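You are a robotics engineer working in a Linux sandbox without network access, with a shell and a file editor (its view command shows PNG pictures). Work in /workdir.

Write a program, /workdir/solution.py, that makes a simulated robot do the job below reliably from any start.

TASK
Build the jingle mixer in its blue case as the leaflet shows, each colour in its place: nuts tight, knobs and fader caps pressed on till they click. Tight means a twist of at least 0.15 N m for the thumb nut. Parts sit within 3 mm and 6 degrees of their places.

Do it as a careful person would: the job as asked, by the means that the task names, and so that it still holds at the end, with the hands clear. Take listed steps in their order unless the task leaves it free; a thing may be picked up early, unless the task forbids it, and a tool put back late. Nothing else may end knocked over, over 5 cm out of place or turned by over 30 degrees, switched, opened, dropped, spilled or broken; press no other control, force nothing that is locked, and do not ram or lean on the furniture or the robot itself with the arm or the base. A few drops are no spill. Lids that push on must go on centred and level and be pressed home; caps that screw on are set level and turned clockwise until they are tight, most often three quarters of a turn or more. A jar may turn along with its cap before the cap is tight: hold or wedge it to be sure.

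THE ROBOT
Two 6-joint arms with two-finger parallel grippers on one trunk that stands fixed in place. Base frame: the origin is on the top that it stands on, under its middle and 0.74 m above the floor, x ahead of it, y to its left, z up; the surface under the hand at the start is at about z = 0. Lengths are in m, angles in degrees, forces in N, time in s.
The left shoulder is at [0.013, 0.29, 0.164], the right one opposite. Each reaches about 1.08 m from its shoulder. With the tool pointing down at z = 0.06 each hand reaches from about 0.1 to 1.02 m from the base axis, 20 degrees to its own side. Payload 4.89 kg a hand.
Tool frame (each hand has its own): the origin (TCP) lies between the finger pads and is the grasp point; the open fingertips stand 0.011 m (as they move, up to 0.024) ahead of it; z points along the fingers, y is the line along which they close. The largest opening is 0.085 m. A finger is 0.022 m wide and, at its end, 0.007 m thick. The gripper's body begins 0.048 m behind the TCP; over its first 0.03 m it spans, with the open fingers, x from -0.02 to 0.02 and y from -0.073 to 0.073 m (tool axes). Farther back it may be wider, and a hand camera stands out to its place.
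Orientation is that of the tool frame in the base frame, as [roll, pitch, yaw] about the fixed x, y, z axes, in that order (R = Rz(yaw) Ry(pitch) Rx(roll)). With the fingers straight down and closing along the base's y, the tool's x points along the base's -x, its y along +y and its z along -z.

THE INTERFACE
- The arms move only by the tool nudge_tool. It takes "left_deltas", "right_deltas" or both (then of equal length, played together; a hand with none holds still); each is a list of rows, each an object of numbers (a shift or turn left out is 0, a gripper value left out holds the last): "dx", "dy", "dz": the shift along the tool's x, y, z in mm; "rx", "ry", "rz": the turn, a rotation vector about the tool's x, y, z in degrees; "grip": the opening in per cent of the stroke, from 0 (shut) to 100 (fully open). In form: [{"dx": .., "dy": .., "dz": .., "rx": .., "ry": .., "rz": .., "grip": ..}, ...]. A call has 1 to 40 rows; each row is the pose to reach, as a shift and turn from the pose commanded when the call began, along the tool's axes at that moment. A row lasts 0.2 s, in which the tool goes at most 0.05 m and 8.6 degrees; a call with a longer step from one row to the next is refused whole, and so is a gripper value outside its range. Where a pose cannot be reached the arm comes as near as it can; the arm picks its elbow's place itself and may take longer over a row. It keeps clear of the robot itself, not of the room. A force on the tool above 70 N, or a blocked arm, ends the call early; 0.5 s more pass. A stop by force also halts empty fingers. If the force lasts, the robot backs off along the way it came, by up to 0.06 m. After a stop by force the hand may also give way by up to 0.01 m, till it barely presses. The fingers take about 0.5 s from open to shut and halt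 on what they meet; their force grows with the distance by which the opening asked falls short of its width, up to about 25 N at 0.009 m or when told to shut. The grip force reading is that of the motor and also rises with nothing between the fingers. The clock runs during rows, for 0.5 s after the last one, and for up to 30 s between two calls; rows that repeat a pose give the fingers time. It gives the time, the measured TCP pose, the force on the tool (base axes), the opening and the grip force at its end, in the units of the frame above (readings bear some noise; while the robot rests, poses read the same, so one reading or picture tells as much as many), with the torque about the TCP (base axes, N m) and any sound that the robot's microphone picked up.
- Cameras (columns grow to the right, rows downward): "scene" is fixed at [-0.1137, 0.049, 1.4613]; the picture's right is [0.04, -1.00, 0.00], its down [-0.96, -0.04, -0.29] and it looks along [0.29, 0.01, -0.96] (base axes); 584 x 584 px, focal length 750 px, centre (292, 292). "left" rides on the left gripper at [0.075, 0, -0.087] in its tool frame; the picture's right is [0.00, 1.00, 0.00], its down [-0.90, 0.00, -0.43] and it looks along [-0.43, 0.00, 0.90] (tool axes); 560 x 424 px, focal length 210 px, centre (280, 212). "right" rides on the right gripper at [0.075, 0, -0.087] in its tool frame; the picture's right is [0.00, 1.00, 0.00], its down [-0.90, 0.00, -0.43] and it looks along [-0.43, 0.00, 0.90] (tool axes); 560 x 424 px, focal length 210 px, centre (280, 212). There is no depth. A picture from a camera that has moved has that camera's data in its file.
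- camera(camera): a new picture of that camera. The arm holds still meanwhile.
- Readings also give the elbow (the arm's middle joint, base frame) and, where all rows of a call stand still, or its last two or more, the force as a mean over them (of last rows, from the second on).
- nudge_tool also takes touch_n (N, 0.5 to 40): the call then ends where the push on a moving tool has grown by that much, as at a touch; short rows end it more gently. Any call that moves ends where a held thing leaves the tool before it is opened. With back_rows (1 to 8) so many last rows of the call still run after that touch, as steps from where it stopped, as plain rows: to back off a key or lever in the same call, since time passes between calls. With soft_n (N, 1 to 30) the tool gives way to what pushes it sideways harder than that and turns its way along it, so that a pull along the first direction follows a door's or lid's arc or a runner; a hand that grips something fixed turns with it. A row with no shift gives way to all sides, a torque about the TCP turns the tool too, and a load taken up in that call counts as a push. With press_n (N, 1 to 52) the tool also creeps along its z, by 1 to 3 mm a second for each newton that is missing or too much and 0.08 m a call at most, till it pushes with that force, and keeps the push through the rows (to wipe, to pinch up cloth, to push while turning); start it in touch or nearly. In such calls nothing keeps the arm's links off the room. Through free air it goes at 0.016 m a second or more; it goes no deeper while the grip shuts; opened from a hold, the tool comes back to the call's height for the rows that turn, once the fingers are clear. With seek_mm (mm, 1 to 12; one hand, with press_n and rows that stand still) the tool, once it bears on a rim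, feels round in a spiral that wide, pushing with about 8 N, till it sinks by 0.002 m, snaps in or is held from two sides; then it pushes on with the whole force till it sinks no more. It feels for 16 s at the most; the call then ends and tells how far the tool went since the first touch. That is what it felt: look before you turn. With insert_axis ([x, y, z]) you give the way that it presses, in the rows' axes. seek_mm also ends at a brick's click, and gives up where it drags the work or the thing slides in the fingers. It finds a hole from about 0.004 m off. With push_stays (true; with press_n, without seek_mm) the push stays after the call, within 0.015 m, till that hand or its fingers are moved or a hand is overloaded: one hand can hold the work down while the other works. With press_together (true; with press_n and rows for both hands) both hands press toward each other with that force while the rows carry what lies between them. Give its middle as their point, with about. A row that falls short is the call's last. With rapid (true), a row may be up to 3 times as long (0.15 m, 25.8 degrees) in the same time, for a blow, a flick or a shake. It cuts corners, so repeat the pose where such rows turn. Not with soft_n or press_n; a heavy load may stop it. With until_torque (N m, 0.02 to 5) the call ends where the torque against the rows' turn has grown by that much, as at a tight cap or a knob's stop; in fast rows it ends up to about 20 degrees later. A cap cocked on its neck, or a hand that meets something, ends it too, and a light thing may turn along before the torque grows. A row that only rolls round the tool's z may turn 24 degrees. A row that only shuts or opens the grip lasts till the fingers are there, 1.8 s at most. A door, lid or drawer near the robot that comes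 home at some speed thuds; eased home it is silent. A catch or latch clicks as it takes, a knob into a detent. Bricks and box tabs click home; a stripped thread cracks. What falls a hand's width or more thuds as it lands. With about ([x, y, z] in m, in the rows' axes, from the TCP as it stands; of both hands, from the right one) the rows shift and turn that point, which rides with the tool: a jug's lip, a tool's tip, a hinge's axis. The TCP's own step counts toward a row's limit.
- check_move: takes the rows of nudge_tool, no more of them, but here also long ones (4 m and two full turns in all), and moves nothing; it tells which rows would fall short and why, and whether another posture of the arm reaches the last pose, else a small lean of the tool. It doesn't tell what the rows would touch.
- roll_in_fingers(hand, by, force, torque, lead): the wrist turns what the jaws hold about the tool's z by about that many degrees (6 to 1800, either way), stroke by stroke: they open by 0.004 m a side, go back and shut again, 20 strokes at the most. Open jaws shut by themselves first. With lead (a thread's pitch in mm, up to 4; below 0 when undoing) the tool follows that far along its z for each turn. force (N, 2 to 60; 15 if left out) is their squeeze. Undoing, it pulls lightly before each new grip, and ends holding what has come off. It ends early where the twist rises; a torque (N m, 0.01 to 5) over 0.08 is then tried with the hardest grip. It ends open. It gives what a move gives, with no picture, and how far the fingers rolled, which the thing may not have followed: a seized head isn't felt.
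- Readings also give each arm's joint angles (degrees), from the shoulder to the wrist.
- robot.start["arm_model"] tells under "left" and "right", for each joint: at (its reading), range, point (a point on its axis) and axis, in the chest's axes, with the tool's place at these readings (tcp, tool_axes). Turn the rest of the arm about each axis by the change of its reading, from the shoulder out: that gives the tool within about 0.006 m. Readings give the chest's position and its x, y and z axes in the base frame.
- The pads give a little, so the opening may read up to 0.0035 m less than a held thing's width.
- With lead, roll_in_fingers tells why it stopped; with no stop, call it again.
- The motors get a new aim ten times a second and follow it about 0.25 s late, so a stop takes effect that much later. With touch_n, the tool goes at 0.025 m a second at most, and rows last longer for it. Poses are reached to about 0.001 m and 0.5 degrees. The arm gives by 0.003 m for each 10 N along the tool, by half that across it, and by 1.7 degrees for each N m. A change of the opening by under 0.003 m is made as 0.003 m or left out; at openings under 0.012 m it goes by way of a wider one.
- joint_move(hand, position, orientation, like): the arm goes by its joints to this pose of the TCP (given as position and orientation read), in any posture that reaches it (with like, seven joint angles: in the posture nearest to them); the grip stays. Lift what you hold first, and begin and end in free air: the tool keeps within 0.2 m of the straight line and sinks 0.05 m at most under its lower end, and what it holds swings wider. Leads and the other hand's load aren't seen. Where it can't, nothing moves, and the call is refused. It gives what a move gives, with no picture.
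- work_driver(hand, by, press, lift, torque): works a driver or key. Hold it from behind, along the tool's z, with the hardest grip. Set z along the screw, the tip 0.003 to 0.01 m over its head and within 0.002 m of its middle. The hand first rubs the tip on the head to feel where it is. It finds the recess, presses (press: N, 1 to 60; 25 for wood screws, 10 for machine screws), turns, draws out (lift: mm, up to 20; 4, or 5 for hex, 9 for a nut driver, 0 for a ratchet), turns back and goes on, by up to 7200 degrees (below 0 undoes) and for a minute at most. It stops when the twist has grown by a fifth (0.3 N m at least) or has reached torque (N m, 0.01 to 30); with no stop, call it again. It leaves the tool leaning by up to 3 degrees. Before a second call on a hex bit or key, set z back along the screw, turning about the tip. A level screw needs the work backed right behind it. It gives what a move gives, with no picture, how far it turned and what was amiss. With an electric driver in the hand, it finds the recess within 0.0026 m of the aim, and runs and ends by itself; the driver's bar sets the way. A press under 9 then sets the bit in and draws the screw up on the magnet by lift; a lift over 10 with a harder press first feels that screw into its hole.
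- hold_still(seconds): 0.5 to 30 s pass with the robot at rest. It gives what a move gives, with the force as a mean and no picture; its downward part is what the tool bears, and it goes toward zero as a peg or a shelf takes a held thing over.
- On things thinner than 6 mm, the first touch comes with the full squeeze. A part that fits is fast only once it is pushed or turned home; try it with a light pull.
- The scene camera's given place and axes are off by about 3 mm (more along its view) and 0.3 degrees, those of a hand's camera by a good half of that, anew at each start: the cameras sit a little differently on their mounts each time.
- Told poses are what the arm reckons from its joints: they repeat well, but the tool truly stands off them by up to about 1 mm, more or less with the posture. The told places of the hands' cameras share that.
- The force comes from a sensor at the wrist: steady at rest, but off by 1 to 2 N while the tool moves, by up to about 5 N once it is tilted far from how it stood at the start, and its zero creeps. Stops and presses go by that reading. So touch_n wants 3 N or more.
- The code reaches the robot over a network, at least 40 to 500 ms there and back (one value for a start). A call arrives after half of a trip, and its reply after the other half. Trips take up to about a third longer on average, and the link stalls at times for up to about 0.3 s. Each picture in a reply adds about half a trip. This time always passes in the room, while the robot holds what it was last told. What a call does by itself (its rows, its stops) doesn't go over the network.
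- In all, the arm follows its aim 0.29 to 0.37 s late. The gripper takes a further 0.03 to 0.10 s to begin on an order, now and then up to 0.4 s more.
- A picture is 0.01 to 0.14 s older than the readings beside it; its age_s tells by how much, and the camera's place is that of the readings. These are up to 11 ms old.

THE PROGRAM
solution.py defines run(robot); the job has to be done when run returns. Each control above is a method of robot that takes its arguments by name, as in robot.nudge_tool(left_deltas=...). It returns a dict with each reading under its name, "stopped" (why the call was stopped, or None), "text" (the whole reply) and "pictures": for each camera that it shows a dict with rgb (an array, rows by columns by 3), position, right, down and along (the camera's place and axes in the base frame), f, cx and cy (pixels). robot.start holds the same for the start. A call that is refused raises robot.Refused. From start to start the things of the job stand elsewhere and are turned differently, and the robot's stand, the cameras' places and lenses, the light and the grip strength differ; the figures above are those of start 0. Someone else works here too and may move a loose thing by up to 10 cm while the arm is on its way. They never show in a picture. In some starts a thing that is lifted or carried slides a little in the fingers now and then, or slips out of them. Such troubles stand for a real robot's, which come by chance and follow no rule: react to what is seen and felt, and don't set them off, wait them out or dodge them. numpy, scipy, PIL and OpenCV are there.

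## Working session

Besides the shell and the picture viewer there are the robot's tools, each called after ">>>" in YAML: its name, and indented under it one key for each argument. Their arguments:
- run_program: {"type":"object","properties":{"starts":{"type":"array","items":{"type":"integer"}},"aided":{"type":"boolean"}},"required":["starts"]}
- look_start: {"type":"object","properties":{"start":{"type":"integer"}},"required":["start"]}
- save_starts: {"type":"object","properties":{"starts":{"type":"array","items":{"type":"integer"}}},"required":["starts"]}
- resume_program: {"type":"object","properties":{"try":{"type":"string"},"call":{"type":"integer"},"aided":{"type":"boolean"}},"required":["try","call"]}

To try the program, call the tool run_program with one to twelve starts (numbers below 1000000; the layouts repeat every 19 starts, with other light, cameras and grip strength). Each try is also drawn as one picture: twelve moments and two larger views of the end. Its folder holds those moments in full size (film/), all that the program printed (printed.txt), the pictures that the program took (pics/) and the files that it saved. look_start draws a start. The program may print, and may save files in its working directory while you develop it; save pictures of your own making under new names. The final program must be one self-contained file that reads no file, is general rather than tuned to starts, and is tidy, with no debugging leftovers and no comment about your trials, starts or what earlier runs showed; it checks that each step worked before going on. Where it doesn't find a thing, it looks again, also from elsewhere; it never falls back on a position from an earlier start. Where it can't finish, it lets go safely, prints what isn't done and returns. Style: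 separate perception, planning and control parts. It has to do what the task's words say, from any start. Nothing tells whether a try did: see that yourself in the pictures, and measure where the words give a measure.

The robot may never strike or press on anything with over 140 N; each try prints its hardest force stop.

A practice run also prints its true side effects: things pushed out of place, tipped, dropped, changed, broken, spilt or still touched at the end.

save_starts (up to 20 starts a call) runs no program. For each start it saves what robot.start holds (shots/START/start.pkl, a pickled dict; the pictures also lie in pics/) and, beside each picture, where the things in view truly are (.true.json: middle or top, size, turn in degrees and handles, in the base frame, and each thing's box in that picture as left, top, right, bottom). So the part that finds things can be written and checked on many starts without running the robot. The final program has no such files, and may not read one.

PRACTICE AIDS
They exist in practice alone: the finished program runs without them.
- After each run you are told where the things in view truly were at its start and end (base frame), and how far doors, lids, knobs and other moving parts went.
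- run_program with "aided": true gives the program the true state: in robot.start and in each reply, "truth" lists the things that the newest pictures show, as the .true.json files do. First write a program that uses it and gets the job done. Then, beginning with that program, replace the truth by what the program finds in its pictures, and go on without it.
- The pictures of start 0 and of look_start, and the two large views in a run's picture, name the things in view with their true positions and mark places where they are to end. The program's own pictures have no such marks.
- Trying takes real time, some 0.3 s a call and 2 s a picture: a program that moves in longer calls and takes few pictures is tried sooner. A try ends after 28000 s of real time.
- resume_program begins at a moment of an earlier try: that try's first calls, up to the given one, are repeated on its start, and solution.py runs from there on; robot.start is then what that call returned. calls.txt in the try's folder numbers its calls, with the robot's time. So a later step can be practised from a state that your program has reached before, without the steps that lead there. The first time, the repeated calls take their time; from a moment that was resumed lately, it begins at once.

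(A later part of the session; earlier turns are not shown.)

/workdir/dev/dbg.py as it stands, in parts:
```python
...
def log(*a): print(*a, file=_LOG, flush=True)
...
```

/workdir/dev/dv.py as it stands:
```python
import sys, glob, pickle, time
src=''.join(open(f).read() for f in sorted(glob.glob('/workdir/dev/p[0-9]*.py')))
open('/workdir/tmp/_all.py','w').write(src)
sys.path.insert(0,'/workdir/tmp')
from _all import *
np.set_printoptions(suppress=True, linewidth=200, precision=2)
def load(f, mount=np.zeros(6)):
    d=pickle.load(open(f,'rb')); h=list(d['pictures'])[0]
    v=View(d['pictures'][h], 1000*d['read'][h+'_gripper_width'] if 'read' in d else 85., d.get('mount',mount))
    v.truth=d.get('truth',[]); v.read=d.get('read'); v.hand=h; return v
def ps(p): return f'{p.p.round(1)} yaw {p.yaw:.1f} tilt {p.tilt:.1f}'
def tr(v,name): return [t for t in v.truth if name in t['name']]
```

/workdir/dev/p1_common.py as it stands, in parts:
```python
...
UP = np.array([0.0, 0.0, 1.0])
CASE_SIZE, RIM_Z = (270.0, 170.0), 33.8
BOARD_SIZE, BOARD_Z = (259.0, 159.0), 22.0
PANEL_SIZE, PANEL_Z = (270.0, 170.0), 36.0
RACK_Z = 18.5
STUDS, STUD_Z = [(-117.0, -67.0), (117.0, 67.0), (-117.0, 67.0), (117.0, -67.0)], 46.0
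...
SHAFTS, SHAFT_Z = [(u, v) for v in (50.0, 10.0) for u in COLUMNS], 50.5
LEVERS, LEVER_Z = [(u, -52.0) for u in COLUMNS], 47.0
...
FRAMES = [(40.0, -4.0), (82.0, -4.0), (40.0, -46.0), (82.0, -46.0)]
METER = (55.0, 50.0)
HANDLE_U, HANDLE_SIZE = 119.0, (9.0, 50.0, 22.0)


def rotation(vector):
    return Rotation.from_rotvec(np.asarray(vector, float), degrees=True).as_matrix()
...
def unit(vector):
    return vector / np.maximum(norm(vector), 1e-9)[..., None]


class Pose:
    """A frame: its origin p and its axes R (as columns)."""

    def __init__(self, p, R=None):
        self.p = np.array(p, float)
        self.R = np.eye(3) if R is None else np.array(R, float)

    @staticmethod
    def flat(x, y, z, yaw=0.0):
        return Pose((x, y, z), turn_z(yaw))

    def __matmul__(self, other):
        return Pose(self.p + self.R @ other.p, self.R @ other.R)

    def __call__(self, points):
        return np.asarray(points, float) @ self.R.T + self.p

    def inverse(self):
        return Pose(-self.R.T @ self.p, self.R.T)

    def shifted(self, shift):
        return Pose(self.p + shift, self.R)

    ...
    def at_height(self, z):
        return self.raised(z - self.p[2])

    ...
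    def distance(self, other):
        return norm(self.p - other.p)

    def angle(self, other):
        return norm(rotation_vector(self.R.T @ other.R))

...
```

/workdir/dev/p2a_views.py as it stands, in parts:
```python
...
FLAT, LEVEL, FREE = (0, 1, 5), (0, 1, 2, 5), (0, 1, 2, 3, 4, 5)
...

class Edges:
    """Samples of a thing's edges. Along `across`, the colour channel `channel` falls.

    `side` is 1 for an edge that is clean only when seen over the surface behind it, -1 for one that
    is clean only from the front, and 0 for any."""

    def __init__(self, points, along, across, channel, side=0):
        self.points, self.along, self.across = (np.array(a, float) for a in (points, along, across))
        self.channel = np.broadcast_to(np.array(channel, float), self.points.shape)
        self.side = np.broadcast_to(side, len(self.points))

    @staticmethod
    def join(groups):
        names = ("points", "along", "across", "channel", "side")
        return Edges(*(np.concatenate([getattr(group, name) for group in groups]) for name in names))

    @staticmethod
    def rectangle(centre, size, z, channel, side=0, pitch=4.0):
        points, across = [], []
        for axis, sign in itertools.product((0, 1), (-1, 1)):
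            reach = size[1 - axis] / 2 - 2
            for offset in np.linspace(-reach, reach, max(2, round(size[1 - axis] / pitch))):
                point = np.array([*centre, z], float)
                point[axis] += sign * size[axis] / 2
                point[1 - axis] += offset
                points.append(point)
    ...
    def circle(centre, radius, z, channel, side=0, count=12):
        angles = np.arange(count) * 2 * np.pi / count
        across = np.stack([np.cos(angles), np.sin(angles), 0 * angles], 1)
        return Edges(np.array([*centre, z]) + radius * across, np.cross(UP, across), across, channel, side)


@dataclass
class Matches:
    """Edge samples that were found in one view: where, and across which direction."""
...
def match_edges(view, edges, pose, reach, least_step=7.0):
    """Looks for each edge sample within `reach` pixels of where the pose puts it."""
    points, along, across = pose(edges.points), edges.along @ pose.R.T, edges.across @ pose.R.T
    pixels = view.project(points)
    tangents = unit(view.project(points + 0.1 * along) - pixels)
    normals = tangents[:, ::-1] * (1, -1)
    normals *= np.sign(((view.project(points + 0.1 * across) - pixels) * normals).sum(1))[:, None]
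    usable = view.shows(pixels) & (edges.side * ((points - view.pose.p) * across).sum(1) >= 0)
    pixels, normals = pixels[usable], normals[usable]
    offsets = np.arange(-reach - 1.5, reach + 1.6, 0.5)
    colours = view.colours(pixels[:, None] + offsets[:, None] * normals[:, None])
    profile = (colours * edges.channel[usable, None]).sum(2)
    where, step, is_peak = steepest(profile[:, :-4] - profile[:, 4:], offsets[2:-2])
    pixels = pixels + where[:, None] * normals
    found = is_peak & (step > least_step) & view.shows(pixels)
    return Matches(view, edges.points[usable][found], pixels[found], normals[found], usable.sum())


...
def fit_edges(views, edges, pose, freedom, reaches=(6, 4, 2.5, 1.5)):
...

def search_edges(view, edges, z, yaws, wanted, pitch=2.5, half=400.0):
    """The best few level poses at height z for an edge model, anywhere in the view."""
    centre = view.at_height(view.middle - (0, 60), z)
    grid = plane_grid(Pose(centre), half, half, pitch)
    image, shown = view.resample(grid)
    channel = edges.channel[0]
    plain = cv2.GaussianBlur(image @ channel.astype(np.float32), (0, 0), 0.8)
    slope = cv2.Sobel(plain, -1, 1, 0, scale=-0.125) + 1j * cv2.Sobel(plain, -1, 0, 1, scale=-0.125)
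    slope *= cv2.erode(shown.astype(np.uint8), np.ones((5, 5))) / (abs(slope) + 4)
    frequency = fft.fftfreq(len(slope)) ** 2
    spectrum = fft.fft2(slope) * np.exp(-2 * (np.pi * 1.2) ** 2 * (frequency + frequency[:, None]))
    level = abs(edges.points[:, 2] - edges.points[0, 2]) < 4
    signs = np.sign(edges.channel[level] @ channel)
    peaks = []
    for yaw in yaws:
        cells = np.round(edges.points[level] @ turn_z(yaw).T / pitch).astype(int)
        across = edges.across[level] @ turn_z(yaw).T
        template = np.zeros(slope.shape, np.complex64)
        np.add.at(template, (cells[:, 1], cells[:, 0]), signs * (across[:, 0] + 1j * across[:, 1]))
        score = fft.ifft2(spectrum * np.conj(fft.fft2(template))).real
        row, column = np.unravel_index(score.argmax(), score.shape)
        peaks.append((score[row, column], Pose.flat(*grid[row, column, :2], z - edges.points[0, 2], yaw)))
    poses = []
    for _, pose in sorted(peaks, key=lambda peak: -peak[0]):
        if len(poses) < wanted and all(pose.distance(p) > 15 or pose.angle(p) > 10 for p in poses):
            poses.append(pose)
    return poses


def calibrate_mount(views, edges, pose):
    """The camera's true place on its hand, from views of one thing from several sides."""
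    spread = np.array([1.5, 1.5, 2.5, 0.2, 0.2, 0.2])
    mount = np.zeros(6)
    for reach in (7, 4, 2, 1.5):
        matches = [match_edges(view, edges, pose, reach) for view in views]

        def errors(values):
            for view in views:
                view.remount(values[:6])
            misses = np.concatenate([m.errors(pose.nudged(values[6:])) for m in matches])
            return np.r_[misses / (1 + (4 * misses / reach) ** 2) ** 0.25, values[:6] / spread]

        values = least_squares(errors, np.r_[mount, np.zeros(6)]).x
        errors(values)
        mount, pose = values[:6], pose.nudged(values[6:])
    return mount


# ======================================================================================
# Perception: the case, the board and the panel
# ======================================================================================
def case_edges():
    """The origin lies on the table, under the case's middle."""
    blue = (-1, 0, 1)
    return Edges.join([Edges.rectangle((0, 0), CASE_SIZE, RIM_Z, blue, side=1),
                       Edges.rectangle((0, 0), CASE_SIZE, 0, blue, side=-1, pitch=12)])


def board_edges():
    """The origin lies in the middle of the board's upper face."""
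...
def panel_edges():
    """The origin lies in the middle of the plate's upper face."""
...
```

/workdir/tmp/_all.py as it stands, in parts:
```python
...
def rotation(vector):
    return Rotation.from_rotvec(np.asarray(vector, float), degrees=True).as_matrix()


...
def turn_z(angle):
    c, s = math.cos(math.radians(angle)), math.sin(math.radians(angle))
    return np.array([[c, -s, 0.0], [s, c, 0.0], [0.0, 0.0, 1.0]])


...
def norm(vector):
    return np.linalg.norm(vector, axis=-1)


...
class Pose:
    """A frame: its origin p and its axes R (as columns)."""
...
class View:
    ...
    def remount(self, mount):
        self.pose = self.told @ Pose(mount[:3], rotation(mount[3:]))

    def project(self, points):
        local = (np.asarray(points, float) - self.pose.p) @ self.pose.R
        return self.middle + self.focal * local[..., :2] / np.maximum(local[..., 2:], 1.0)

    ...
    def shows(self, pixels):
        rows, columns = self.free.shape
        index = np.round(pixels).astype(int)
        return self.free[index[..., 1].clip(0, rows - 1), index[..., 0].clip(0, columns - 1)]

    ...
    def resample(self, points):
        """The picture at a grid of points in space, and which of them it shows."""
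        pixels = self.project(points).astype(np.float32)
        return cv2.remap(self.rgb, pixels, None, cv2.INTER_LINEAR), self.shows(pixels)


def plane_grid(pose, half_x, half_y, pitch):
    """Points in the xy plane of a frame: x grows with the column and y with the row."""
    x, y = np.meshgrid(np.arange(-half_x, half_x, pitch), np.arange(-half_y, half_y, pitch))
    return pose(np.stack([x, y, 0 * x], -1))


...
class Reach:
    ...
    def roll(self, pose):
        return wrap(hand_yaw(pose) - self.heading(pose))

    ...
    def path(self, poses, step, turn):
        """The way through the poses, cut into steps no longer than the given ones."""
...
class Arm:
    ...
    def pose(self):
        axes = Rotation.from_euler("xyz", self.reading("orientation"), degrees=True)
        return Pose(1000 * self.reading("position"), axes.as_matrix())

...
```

View /workdir/tmp/a.png

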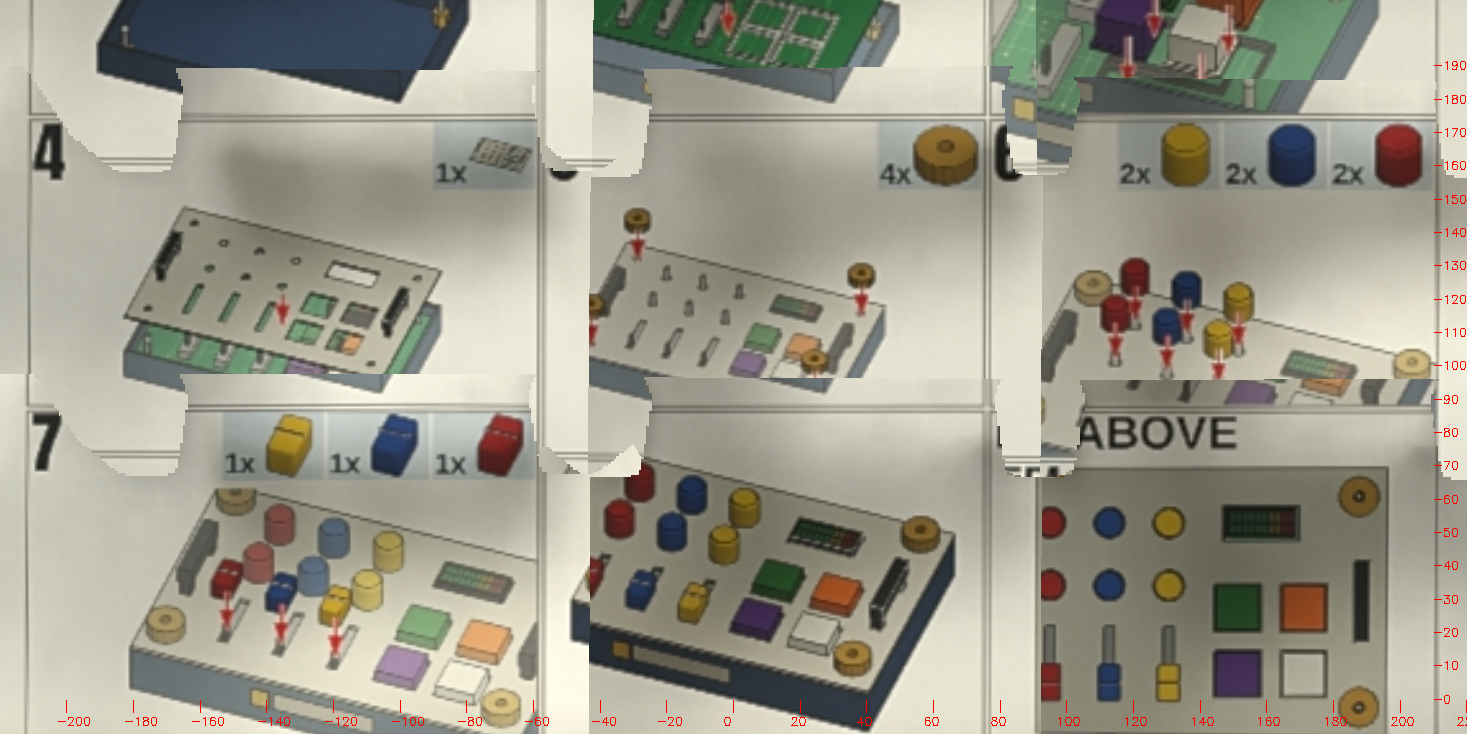

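```bash
cd /workdir; cat > tmp/t3.py <<'EOF'
import sys; sys.path.insert(0,'/workdir/dev')
from dv import *
from scipy.optimize import minimize
ml=np.array([0.58,0.33,0.37,-0.01,-0.14,-0.06]); mr=np.array([1.63,0.45,-0.06,0.03,0.06,-0.13])
V=[load(f) for f in sorted(glob.glob('runs/003_start0/leaf*.pkl'))]
for v in V: v.remount(ml if v.hand=='left' else mr)
def PP(x): return Pose((x[0],25,0),turn_z(x[2])@rotation((x[1],0,0)))
def cost(x,s=1.5):
    g=plane_grid(PP(x)@Pose((0,130,0)),190,110,1.5); A=[];W=[]
    for v in V:
        im,ok=v.resample(g); l=np.log(im[...,2]+20); A.append(cv2.GaussianBlur(l,(0,0),s)-cv2.GaussianBlur(l,(0,0),3*s)); W.append(cv2.erode(ok.astype(np.uint8),np.ones((13,13))))
    A=np.array(A);W=np.array(W); n=W.sum(0); W=W*(n>1); m=(A*W).sum(0)/np.maximum(n,1)
    return (W*(A-m)**2).sum()/(W*A**2).sum()
x=min(([a,63.5,-90] for a in range(455,505,5)),key=lambda x:cost(x,3))
r=minimize(cost,x,method='Nelder-Mead',options=dict(initial_simplex=np.array(x)+np.vstack([np.zeros(3),np.diag([3,1,1])]),maxfev=80)); print(r.x,r.fun); P=PP(r.x)
g=plane_grid(P@Pose((0,150,0)),220,160,0.3)[::-1]
best=np.full(g.shape[:2],1e9); out=np.zeros(g.shape,np.float32)
for v in V:
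    im,ok=v.resample(g); d=norm(g-v.pose.p); ok&=d<best; out[ok]=im[ok]; best[ok]=d[ok]
out=out.astype(np.uint8)[...,::-1].copy()
cv2.imwrite('tmp/a.png',out)
EOF
python3 tmp/t3.py
```

```text
[467.82  59.99 -90.27] 0.01899868863495658
```

View /workdir/tmp/a.png

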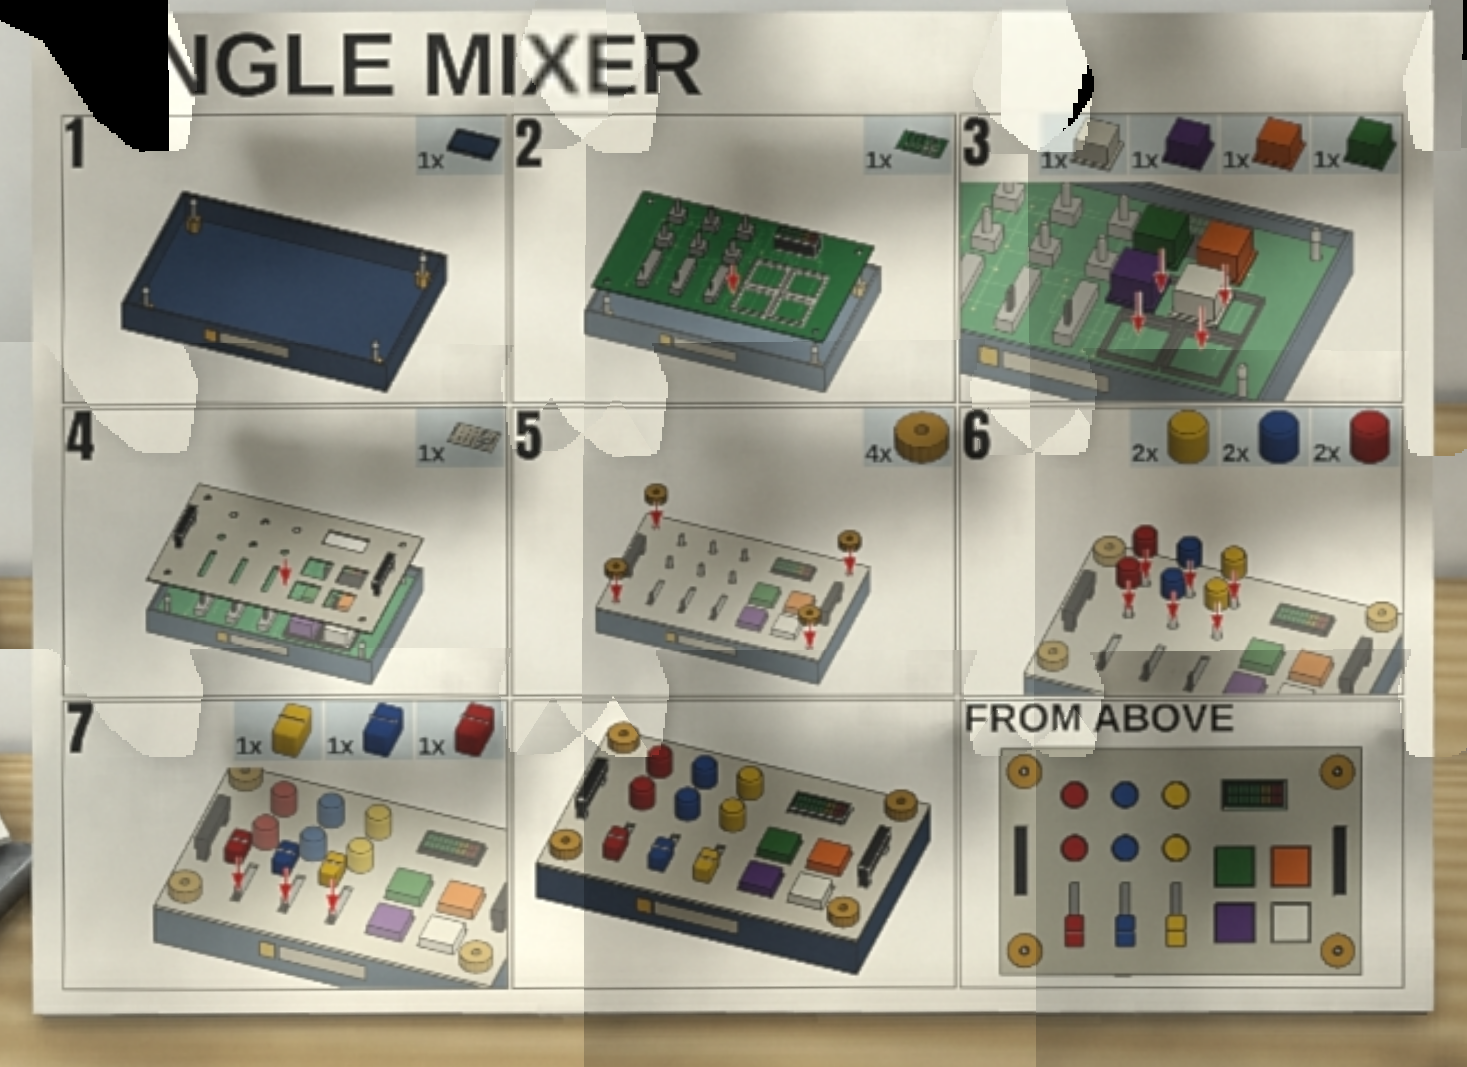

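```bash
cd /workdir; cat > tmp/t4.py <<'EOF'
import sys; sys.path.insert(0,'/workdir/dev')
from dv import *
import collections
D=collections.defaultdict(list)
for s in range(1,20):
  for n in ('R1','R2','R3','R4','L1'):
    v=load(f'survey/{s}/{n}.pkl'); hsv=cv2.cvtColor(cv2.GaussianBlur(v.rgb,(0,0),.8)/255,cv2.COLOR_RGB2HSV)
    w=v.free&(hsv[...,0]>15)&(hsv[...,0]<70)&(hsv[...,1]>.22)&(hsv[...,2]>.3)
    D['wood'].append(np.median(hsv[w],0)); D['wood90'].append(np.percentile(hsv[w],90,0))
    for t in v.truth:
        if not any(k in t['name'] for k in ('pad','nut','knob','cap')) or 'tray' in t['name']: continue
        c=np.r_[t['centre'][:2],t['foot_top_z'][1]]*1000
        px=v.project(c+np.array([[4,4,0],[4,-4,0],[-4,4,0],[-4,-4,0]])*(1.4 if 'nut' in t['name'] else .6))
        if v.shows(px).all() and norm(c[:2]-v.pose.p[:2])<200:
            i=px.round().astype(int); h=hsv[i[:,1],i[:,0]].copy(); h[:,0]=(h[:,0]+30)%360-30; D[t['name']].append(np.median(h,0))
for k,a in sorted(D.items()): print(f'{k:20}',len(a),*[np.percentile(np.array(a)[:,i],[1,10,50,90,99]).round(2*(i>0)) for i in range(3)])
EOF
python3 tmp/t4.py
```

```text
blue fader cap       1 [221. 221. 221. 221. 221.] [0.5 0.5 0.5 0.5 0.5] [0.53 0.53 0.53 0.53 0.53]
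blue knob            119 [218. 219. 220. 222. 223.] [0.45 0.52 0.63 0.68 0.7 ] [0.43 0.52 0.66 0.85 0.97]
green jingle pad     31 [119. 119. 125. 128. 131.] [0.48 0.49 0.52 0.54 0.56] [0.4  0.42 0.49 0.61 0.74]
orange jingle pad    38 [24. 24. 26. 30. 35.] [0.64 0.69 0.8  0.84 0.85] [0.64 0.74 0.88 1.   1.  ]
purple jingle pad    26 [264. 266. 270. 274. 276.] [0.49 0.51 0.54 0.56 0.57] [0.37 0.43 0.54 0.72 0.77]
red fader cap        1 [3. 3. 3. 3. 3.] [0.49 0.49 0.49 0.49 0.49] [0.87 0.87 0.87 0.87 0.87]
red knob             106 [-0.  0.  2.  3.  4.] [0.57 0.63 0.7  0.74 0.76] [0.54 0.59 0.7  0.92 1.  ]
thumb nut            185 [39. 40. 42. 44. 54.] [0.58 0.7  0.73 0.76 0.79] [0.5  0.55 0.64 0.84 1.  ]
white jingle pad     39 [ 10.  26.  67. 206. 244.] [0.   0.   0.03 0.1  0.12] [0.68 0.77 0.89 1.   1.  ]
wood                 95 [34. 35. 38. 41. 44.] [0.26 0.28 0.33 0.38 0.4 ] [0.57 0.63 0.72 0.88 0.96]
wood90               95 [35. 36. 40. 46. 55.] [0.3  0.33 0.37 0.42 0.45] [0.67 0.72 0.84 1.   1.  ]
yellow knob          102 [45. 46. 49. 54. 60.] [0.54 0.63 0.75 0.78 0.81] [0.68 0.75 0.86 1.   1.  ]
```

```bash
cd /workdir; python3 - <<'EOF'
s=open('dev/p2a_views.py').read()
a=s.index('class Edges:'); b=s.index('@dataclass\nclass Matches')
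s=s[:a]+'''class Edges:
    """Samples of a thing's edges. Along `across`, the mix of colour channels `channel` falls.

    `side` is 1 for an edge that is clean only when seen over the surface behind it, -1 for one that
    is clean only from the front, and 0 for any."""

    def __init__(self, points, along, across, channel, side=0):
        self.points, self.along, self.across = (np.array(a, float) for a in (points, along, across))
        self.channel = np.broadcast_to(np.array(channel, float), self.points.shape)
        self.side = np.broadcast_to(side, len(self.points))

    def seen_from(self, eye):
        return self.side * ((self.points - eye) * self.across).sum(1) >= 0

    def prepare(self, colours):
        return colours

'''+s[s.index('    @staticmethod\n    def join'):]
s=s.replace("usable = view.shows(pixels) & (edges.side * ((points - view.pose.p) * across).sum(1) >= 0)","usable = view.shows(pixels) & edges.seen_from(pose.inverse()(view.pose.p))")
s=s.replace("colours = view.colours(pixels[:, None] + offsets[:, None] * normals[:, None])","colours = edges.prepare(view.colours(pixels[:, None] + offsets[:, None] * normals[:, None]))")
a=s.index('def search_edges'); b=s.index('def calibrate_mount')
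s=s[:a]+'''def search_edges(view, edges, plane, yaws, pitch=2.5, half=400.0):
    """For each yaw, the best score and pose of an edge model whose first edge lies in the plane."""
    grid = plane_grid(plane, half, half, pitch)
    image, shown = view.resample(grid)
    channel, height = edges.channel[0], edges.points[0, 2]
    plain = cv2.GaussianBlur(image @ channel.astype(np.float32), (0, 0), 0.8)
    slope = cv2.Sobel(plain, -1, 1, 0, scale=-0.125) + 1j * cv2.Sobel(plain, -1, 0, 1, scale=-0.125)
    slope *= cv2.erode(shown.astype(np.uint8), np.ones((5, 5))) / (abs(slope) + 4)
    frequency = fft.fftfreq(len(slope)).astype(np.float32) ** 2
    spectrum = fft.fft2(slope) * np.exp(-28 * (frequency + frequency[:, None]))
    level = abs(edges.points[:, 2] - height) < 4
    signs = np.sign(edges.channel[level] @ channel)
    peaks = []
    for yaw in yaws:
        cells = np.round(edges.points[level] @ turn_z(yaw).T / pitch).astype(int)
        across = edges.across[level] @ turn_z(yaw).T
        template = np.zeros(slope.shape, np.complex64)
        np.add.at(template, (cells[:, 1], cells[:, 0]), signs * (across[:, 0] + 1j * across[:, 1]))
        score = fft.ifft2(spectrum * np.conj(fft.fft2(template))).real
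        peak = np.unravel_index(score.argmax(), score.shape)
        peaks.append((score[peak], Pose(grid[peak], plane.R) @ Pose.flat(0, 0, -height, yaw)))
    return peaks


def distinct_best(peaks, wanted):
    poses = []
    for _, pose in sorted(peaks, key=lambda peak: -peak[0]):
        if len(poses) < wanted and all(pose.distance(p) > 15 or pose.angle(p) > 10 for p in poses):
            poses.append(pose)
    return poses


'''+s[b:]
a=s.index('@dataclass\nclass Large')
s=s[:a]+'''def tray_edges():
    """The tray of small parts. The origin lies on the table, under its middle."""
    return Edges.rectangle((0, 0), TRAY_SIZE, TRAY_RIM_Z, (-1, 0, 1), pitch=3)


def leaflet_edges():
    """The sheet and its plan. The origin is the middle of the lower edge, and y runs up the sheet."""
    pale = np.array([0.0, 0.0, 1.0])
    plan = Edges.join(
        [Edges.rectangle((0, 0), PANEL_SIZE, 0, -pale, pitch=10), Edges.rectangle(METER, (48.5, 22.5), 0, -pale)]
        + [Edges.circle(stud, 12.5, 0, -pale) for stud in STUDS]
        + [Edges.circle(shaft, 10, 0, -pale) for shaft in SHAFTS]
        + [Edges.rectangle((u, 0), HANDLE_SIZE[:2], 0, -pale) for u in (-HANDLE_U, HANDLE_U)])
    plan.points = on_plan(plan.points)
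    return Edges.join([Edges.rectangle((0, LEAFLET_SIZE[1] / 2), LEAFLET_SIZE, 0, pale, pitch=8), plan])


def on_plan(points):
    """Where the leaflet's FROM ABOVE plan draws these points of the panel."""
    return np.asarray(points, float) * PLAN_SCALE + PLAN_MIDDLE


@dataclass
class Large:
    """A large thing: its edges, the height at which to search for it and how it may lie."""
    name: str
    edges: Edges
    search_z: float
    yaws: range
    freedom: tuple
    least_share: float

    def track(self, view, pose, freedom=None):
        """Its pose near a known one, or None."""
        fit = fit_edges([view], self.edges, pose, freedom or self.freedom)
        return fit.pose if self.trusts(fit) else None

    def find(self, view, z=None):
        """Its pose anywhere in the view, or None."""
        planes = self.planes(view, z or self.search_z)
        peaks = [peak for plane in planes for peak in search_edges(view, self.edges, plane, self.yaws)]
        fits = [fit_edges([view], self.edges, guess, self.freedom, (7, 5, 4, 2.5, 1.5))
                for guess in distinct_best(peaks, 4)]
        best = max(filter(self.trusts, fits), key=lambda fit: fit.count, default=None)
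        return best and best.pose

    def planes(self, view, z):
        return [Pose(view.at_height(view.middle - (0, 60), z))]

    def trusts(self, fit):
        return fit.share > self.least_share and fit.count > 90


class Leaning(Large):
    """A sheet that stands on the table and leans back from the robot."""

    def planes(self, view, z):
        return [Pose.flat(view.pose.p[0] + ahead, view.pose.p[1], z, yaw) @ LEAFLET_LEAN
                for ahead in range(100, 380, 14) for yaw in range(-110, -69, 10)]


CASE = Large("case", case_edges(), RIM_Z, range(-180, 0, 2), LEVEL, 0.6)
BOARD = Large("circuit board", board_edges(), RACK_Z, range(-180, 180, 3), FREE, 0.55)
PANEL = Large("front panel", panel_edges(), RACK_Z, range(-180, 180, 3), FREE, 0.5)
TRAY = Large("tray", tray_edges(), TRAY_RIM_Z, range(-180, 0, 2), LEVEL, 0.55)
LEAFLET = Leaning("leaflet", leaflet_edges(), 5.0, range(1), LEVEL, 0.55)


'''
s=s.replace("# Perception: the case, the board and the panel","# Perception: the large things")
open('dev/p2a_views.py','w').write(s)
s=open('dev/p1_common.py').read()
s=s.replace('''(9.0, 50.0, 22.0)
''','''(9.0, 50.0, 22.0)
TRAY_SIZE, TRAY_RIM_Z, TRAY_FLOOR_Z = (270.0, 250.0), 12.0, 4.0
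LEAFLET_SIZE, PLAN_MIDDLE, PLAN_SCALE = (420.0, 300.0), (134.3, 45.6, 0.0), 0.4013
''').replace("(270.0, 170.0), 36.0","(270.0, 170.0), 37.1").replace("(259.0, 159.0), 22.0","(259.0, 159.0), 22.4")
s=s.rstrip()+'''


LEAFLET_LEAN = Pose((0, 0, 0), rotation((60, 0, 0)))

'''
open('dev/p1_common.py','w').write(s)
EOF
cat > dev/p2b_parts.py <<'EOF'
# ======================================================================================
# Perception: the small parts
# ======================================================================================

PAINT = {"red": (200, 55, 52), "orange": (230, 125, 48), "ochre": (170, 130, 45), "yellow": (225, 190, 55),
         "green": (62, 130, 68), "blue": (62, 100, 180), "purple": (100, 62, 138), "white": (225, 225, 222)}
WARM = ("orange", "ochre", "yellow")
HUES = {("red",): (-18, 13), WARM: (13, 75), ("green",): (95, 160), ("blue",): (205, 240), ("purple",): (250, 295)}


def oblong(width, length):
    return np.array([(1, 1), (-1, 1), (-1, -1), (1, -1)]) * (width / 2, length / 2)


def disc(radius, corners=24):
    angles = np.arange(corners) * 2 * np.pi / corners
    return radius * np.stack([np.cos(angles), np.sin(angles)], 1)


@dataclass(eq=False)
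class Kind:
    """A kind of small part, as prisms (outline, foot, top) round the middle of its foot.

    It looks the same after a turn by `symmetry`, or after any turn if that is 0."""
    name: str
    size: tuple
    prisms: list
    symmetry: float
    colours: tuple

    @property
    def height(self):
        return self.size[2]

    @property
    def corners(self):
        return [np.array([(*corner, z) for corner in outline for z in (foot, top)])
                for outline, foot, top in self.prisms]


PAD = Kind("pad", (26, 26, 22), [(oblong(25.6, 25.6), 0, 21.8), (oblong(32, 32), 0, 2)], 90,
           ("green", "orange", "purple", "white"))
NUT = Kind("thumb nut", (24.5, 24.5, 14), [(disc(12.3), 0, 14)], 0, ("ochre",))
KNOB = Kind("knob", (20, 20, 19), [(disc(10), 0, 18.7)], 0, ("red", "blue", "yellow"))
CAP = Kind("fader cap", (14, 24, 16), [(oblong(13.8, 23.8), 0, 15.8)], 180, ("red", "blue", "yellow"))
KINDS = (PAD, NUT, KNOB, CAP)


@dataclass(eq=False)
class Part:
    """A small part that was seen, and how well its outline matched."""
    kind: Kind
    colour: str
    pose: Pose
    quality: float = 1.0

    @property
    def middle(self):
        return self.pose((0, 0, self.kind.height / 2))


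def tint(colours):
    """Colours freed of their brightness."""
    return unit(np.asarray(colours, float) + 8)


class Outline(Edges):
    """The silhouette of a coloured part, found by its tint."""

    def __init__(self, kind, colour):
        self.kind = kind
        samples = []
        for index, (outline, foot, top) in enumerate(kind.prisms):
            corners = np.c_[outline, np.zeros(len(outline))]
            sides = np.roll(corners, -1, 0) - corners
            walls = unit(np.cross(sides, UP))
            for corner, side, wall, before in zip(corners, sides, walls, np.roll(walls, 1, 0)):
                for start, span, face in ((top, side, UP), (foot, side, -UP), (foot, (top - foot) * UP, before)):
                    count = round(norm(span) / 2.6)
                    samples += [(corner + start * UP + (k + 1) / (count + 1) * span, unit(span), wall, face, index)
                                for k in range(count)]
        points, along, self.wall, self.face, self.prism = map(np.array, zip(*samples))
        super().__init__(points, along, self.wall + self.face, unit(tint(PAINT[colour]) - tint((200, 190, 170))))

    def seen_from(self, eye):
        sight = eye - self.points
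        seen = ((sight * self.wall).sum(1) > 0) != ((sight * self.face).sum(1) > 0)
        if len(self.kind.prisms) > 1:
            for index, corners in enumerate(self.kind.corners):
                bounds = (np.array([corners.min(0), corners.max(0)])[:, None] - self.points) / (sight + 1e-9)
                seen &= (self.prism == index) | (bounds.min(0).max(1) > bounds.max(0).min(1))
        return seen

    def prepare(self, colours):
        return 255 * tint(colours)


def white_pad_edges():
    """A white pad has no tint, but its top is brighter than its sides and than what is behind it."""
    return Edges.rectangle((0, 0), (24.6, 24.6), PAD.height - 0.3, (0.2, 0.3, 0.5), pitch=2.6)


OUTLINES = {(kind, colour): white_pad_edges() if colour == "white" else Outline(kind, colour)
            for kind in KINDS for colour in kind.colours}


def hue_saturation_value(colours):
    hsv = cv2.cvtColor(np.float32(colours).reshape(-1, 1, 3) / 255, cv2.COLOR_RGB2HSV).reshape(np.shape(colours))
    return (hsv[..., 0] + 40) % 360 - 40, hsv[..., 1], hsv[..., 2]


def colour_blobs(view):
    """Patches of the parts' colours: the colours that each may be, and its pixels."""
    hue, saturation, value = hue_saturation_value(cv2.GaussianBlur(view.rgb, (0, 0), 0.7))
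    lit = view.free & (value > 0.13)
    wood = saturation[lit & (hue > 25) & (hue < 55) & (saturation > 0.2) & (saturation < 0.5)]
    above_wood = (np.median(wood) if len(wood) > 3000 else 0.35) + 0.2 - 0.1 * (hue > 50)
    for colours, (low, high) in HUES.items():
        mask = lit & (hue >= low) & (hue < high) & (saturation > (above_wood if colours == WARM else 0.33))
        mask = cv2.morphologyEx(mask.astype(np.uint8), cv2.MORPH_OPEN, np.ones((3, 3)))
        mask = cv2.morphologyEx(mask, cv2.MORPH_CLOSE, np.ones((3, 3)))
        for contour in cv2.findContours(mask, cv2.RETR_EXTERNAL, cv2.CHAIN_APPROX_NONE)[0]:
            if 30 < cv2.contourArea(contour) < 12000:
                yield colours, contour[:, 0]


def silhouette(view, kind, pose):
    return cv2.convexHull(view.project(pose(np.vstack(kind.corners))).astype(np.float32))


def centroid(polygon):
    moments = cv2.moments(polygon)
    return np.array([moments["m10"], moments["m01"]]) / max(moments["m00"], 1e-9)


def overlay(view, kind, pose, hull):
    """Slides the pose till the part's silhouette lies on the hull; gives the overlap and that pose."""
    z = pose((0, 0, kind.height / 2))[2]
    pose = pose.shifted(view.at_height(centroid(hull), z) - view.at_height(centroid(silhouette(view, kind, pose)), z))
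    shape = silhouette(view, kind, pose)
    shared = cv2.intersectConvexConvex(shape, hull)[0]
    return shared / (cv2.contourArea(shape) + cv2.contourArea(hull) - shared), pose


def darkness(view, pose, inner, outer):
    """How much darker the inner points of a part look than the outer ones, as a share."""
    inside, outside = (np.median(view.colours(view.project(pose(points))).max(-1)) for points in (inner, outer))
    return 1 - inside / max(outside, 1)


def ring(radius, z):
    return np.c_[disc(radius, 8), np.full(8, z)]


def plausibility(view, part):
    """From 0 to 1, by the hue of the part's top and by the hole that only a nut has there."""
    top = part.kind.height
    hue = np.median(hue_saturation_value(view.colours(view.project(part.pose(ring(5.5, top)))))[0])
    doubt = max(abs(hue - hue_saturation_value(PAINT[part.colour])[0]) - 6, 0) / 60
    has_hole = darkness(view, part.pose, ring(1, top), ring(6, top)) > 0.22
    if part.kind is not CAP and has_hole != (part.kind is NUT):
        doubt += 0.3
    return max(1 - doubt, 0)


def fit_part(view, kind, colour, pose, freedom=FLAT, reaches=(3, 2, 1.5)):
    freedom = tuple(axis for axis in freedom if axis != 5 or kind.symmetry)
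    fit = fit_edges([view], OUTLINES[kind, colour], pose, freedom, reaches)
    return Part(kind, colour, fit.pose, fit.share * min(fit.count / 16, 1))


def coloured_parts(view, support):
    """Upright coloured parts. support(point) is the height on which a part stands there, or None."""
    for colours, contour in colour_blobs(view):
        hull = cv2.convexHull((contour[:, None] + oblong(0.8, 0.8)).reshape(-1, 2).astype(np.float32))
        foot = support(view.at_height(centroid(hull), 12))
        if foot is None:
            continue
        guesses = []
        for kind in KINDS:
            for colour in set(colours) & set(kind.colours):
                x, y, _ = view.at_height(centroid(hull), foot + kind.height / 2)
                overlap, pose = max((overlay(view, kind, Pose.flat(x, y, foot, yaw), hull)
                                     for yaw in np.arange(0, kind.symmetry or 1, 10)), key=lambda pair: pair[0])
                if overlap > 0.55:
                    part = fit_part(view, kind, colour, pose)
                    part.quality = (part.quality + overlap) / 2 * plausibility(view, part)
                    guesses.append(part)
        if guesses:
            yield max(guesses, key=lambda part: part.quality)


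def white_pads(view, support, pitch=1.5):
    """Bright, colourless squares of a pad's size."""
    grid = plane_grid(Pose(view.at_height(view.middle - (0, 70), PAD.height + 2)), 240, 240, pitch)
    image, shown = view.resample(grid)
    pale = np.log(cv2.GaussianBlur(image, (0, 0), 0.8).min(2) + 20)
    small, large = (cv2.morphologyEx(pale, cv2.MORPH_OPEN, cv2.getStructuringElement(cv2.MORPH_ELLIPSE, (n, n)))
                    for n in (11, 21))
    score = cv2.blur(np.minimum(small - large, 0.2) * shown, (15, 15)) * (hue_saturation_value(image)[1] < 0.2)
    peaks = np.argwhere((score == cv2.dilate(score, np.ones((21, 21)))) & (score > 0.02))
    spots = [grid[row, column] for row, column in sorted(peaks, key=lambda peak: -score[tuple(peak)])]
    for spot in [spot for spot in spots if support(spot) is not None][:4]:
        x, y, _ = view.at_height(view.project(spot), support(spot) + PAD.height)
        fits = [fit_part(view, PAD, "white", Pose.flat(x, y, support(spot), yaw)) for yaw in (0, 30, 60)]
        yield max(fits, key=lambda part: part.quality)


def spot_parts(view, support, least_quality=0.66):
    found = itertools.chain(coloured_parts(view, support), white_pads(view, support))
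    return [part for part in found if part.quality > least_quality]


def colour_costs(colours, names):
    return norm(tint(colours)[:, None] - tint([PAINT[name] for name in names]))


def read_plan(view, leaflet):
    """The colours that the leaflet's plan gives to the frames, shafts and levers, or None."""
    def colour_at(place):
        pixels = view.project(leaflet(on_plan(ring(4, 0) * (0.7, 1.3, 1) + (*place, 0))))
        return np.median(view.colours(pixels), 0) if view.shows(pixels).all() else np.zeros(3)

    grey = np.mean([colour_at(place) for place in ((18, 28), (61, -72), (97, 30), (-100, -35))], 0)
    plan = {}
    for kind, places in ((PAD, FRAMES), (KNOB, SHAFTS), (CAP, LEVERS)):
        names = kind.colours * (len(places) // len(kind.colours))
        costs = colour_costs([colour_at(place) * (170, 168, 158) / (grey + 1) for place in places], names)
        rows, columns = linear_sum_assignment(costs)
        if (costs[rows, columns] > costs.min(1)).any():
            return None
        plan[kind] = [names[column] for column in columns]
    return plan


EOF
cat > tmp/t5.py <<'EOF'
import sys; sys.path.insert(0,'/workdir/dev')
from dv import *
import collections
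W={}
for s in range(1,20):
    v=load(f'survey/{s}/R0.pkl'); t0=time.time(); L=LEAFLET.find(v); dt=time.time()-t0
    case=CASE.find(load(f'survey/{s}/L1.pkl'))
    pl=L and read_plan(v,L)
    V=[load(f'survey/{s}/R{i}.pkl') for i in range(5)]
    T=TRAY.find(V[2]) or TRAY.find(V[3])
    m=calibrate_mount(V,TRAY.edges,T) if T else None
    f=fit_edges(V,TRAY.edges,T,LEVEL); fl=fit_edges(V[:1],LEAFLET.edges,L,LEVEL) if L else None
    print(s,L and ((L.p-case.p).round(),round(L.yaw),round(fl.share,2)),round(dt,1),pl and ' '.join(''.join(c[0] for c in x) for x in pl.values()),'tray',(f.pose.p-case.p*(1,1,0)).round(),round(f.pose.yaw),round(f.share,2),m)
    W[s]=dict(case=(case.p,case.R),leaf=fl and (fl.pose.p,fl.pose.R),tray=(f.pose.p,f.pose.R),mount=m)
pickle.dump(W,open('tmp/W.pkl','wb'))
EOF
python3 tmp/t5.py
```

```text
1 (array([206., -90.,   3.]), -87, np.float64(0.91)) 1.0 None tray [  33. -299.   -2.] -90 0.81 [-2.11 -0.53  2.65  0.1  -0.07  0.1 ]
2 (array([193., -95.,   5.]), -85, np.float64(0.83)) 1.0 gopw rbyrby rby tray [  31. -300.   -2.] -90 0.81 [-1.94 -0.95  3.41 -0.01  0.27  0.1 ]
3 (array([181., -55.,   1.]), -92, np.float64(0.85)) 0.8 gopw rbyrby rby tray [  31. -300.   -1.] -90 0.86 [-1.7  -0.72 -0.56 -0.06  0.18 -0.12]
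4 (array([184., -60.,   6.]), -94, np.float64(0.89)) 0.8 gopw rbyrby rby tray [  27. -299.   -2.] -90 0.91 [-0.48 -1.63  0.69  0.15 -0.04  0.03]
5 (array([194., -77.,   3.]), -89, np.float64(0.83)) 0.8 gopw rbyrby rby tray [  28. -300.   -3.] -90 0.91 [ 1.07 -1.26 -0.76 -0.18  0.08 -0.02]
6 (array([214., -71.,  -4.]), -88, np.float64(0.9)) 0.8 gopw rbyrby rby tray [  34. -299.   -2.] -90 0.9 [-0.53  0.45 -4.32 -0.17 -0.02  0.05]
7 (array([183., -70.,   7.]), -89, np.float64(0.85)) 0.8 gopw rbyrby rby tray [  35. -301.   -2.] -90 0.9 [-1.68 -1.85  2.69  0.07  0.26 -0.04]
8 (array([195., -85.,   5.]), -90, np.float64(0.83)) 0.8 gopw rbyrby rby tray [  50. -316.   -2.] -89 0.79 [-0.47  0.3   0.2   0.12  0.22 -0.17]
9 (array([198., -78.,   2.]), -89, np.float64(0.94)) 0.8 None tray [  29. -302.   -1.] -90 0.8 [-0.16 -1.05 -1.86  0.03  0.03 -0.08]
10 (array([ 186., -106.,    2.]), -90, np.float64(0.92)) 0.8 None tray [  27. -301.   -3.] -90 0.88 [ 0.89  0.1  -0.73  0.14 -0.07  0.11]
11 (array([205., -65.,   6.]), -89, np.float64(0.9)) 0.8 gopw rbyrby rby tray [  30. -298.   -1.] -90 0.82 [-0.4  -1.53  1.01  0.2   0.11 -0.16]
12 (array([191., -73.,   5.]), -87, np.float64(0.88)) 0.8 gopw rbyrby rby tray [  27. -298.   -2.] -90 0.87 [-1.04  0.9  -0.4  -0.05  0.04 -0.02]
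13 (array([201., -82.,   7.]), -88, np.float64(0.88)) 0.8 gopw rbyrby rby tray [  29. -298.   -0.] -90 0.86 [-2.01  0.5  -1.03  0.01 -0.05 -0.05]
14 (array([183., -68.,   8.]), -89, np.float64(0.92)) 0.8 gopw rbyrby rby tray [  30. -298.   -2.] -90 0.87 [-1.13 -1.61 -0.16  0.14  0.06 -0.04]
15 (array([192., -77.,   4.]), -90, np.float64(0.8)) 0.8 gopw rbyrby rby tray [  28. -298.   -2.] -90 0.89 [-0.34 -0.69 -0.85  0.09  0.06 -0.1 ]
16 (array([194., -91.,  10.]), -87, np.float64(0.89)) 0.8 gopw rbyrby rby tray [  28. -299.   -1.] -90 0.88 [-0.6  -1.1   2.84  0.05  0.15 -0.1 ]
17 (array([180., -89.,  11.]), -91, np.float64(0.89)) 0.9 None tray [  30. -300.   -2.] -90 0.89 [-1.32 -1.52 -0.25  0.05  0.01 -0.05]
18 (array([192., -67.,   8.]), -91, np.float64(0.89)) 0.9 gopw rbyrby rby tray [  29. -300.   -2.] -90 0.86 [-0.78 -0.66  2.02  0.04  0.52  0.01]
19 (array([202., -84.,   1.]), -90, np.float64(0.93)) 0.8 None tray [  14. -284.   -2.] -90 0.89 [ 0.08  0.47 -2.6   0.01  0.18  0.1 ]
```

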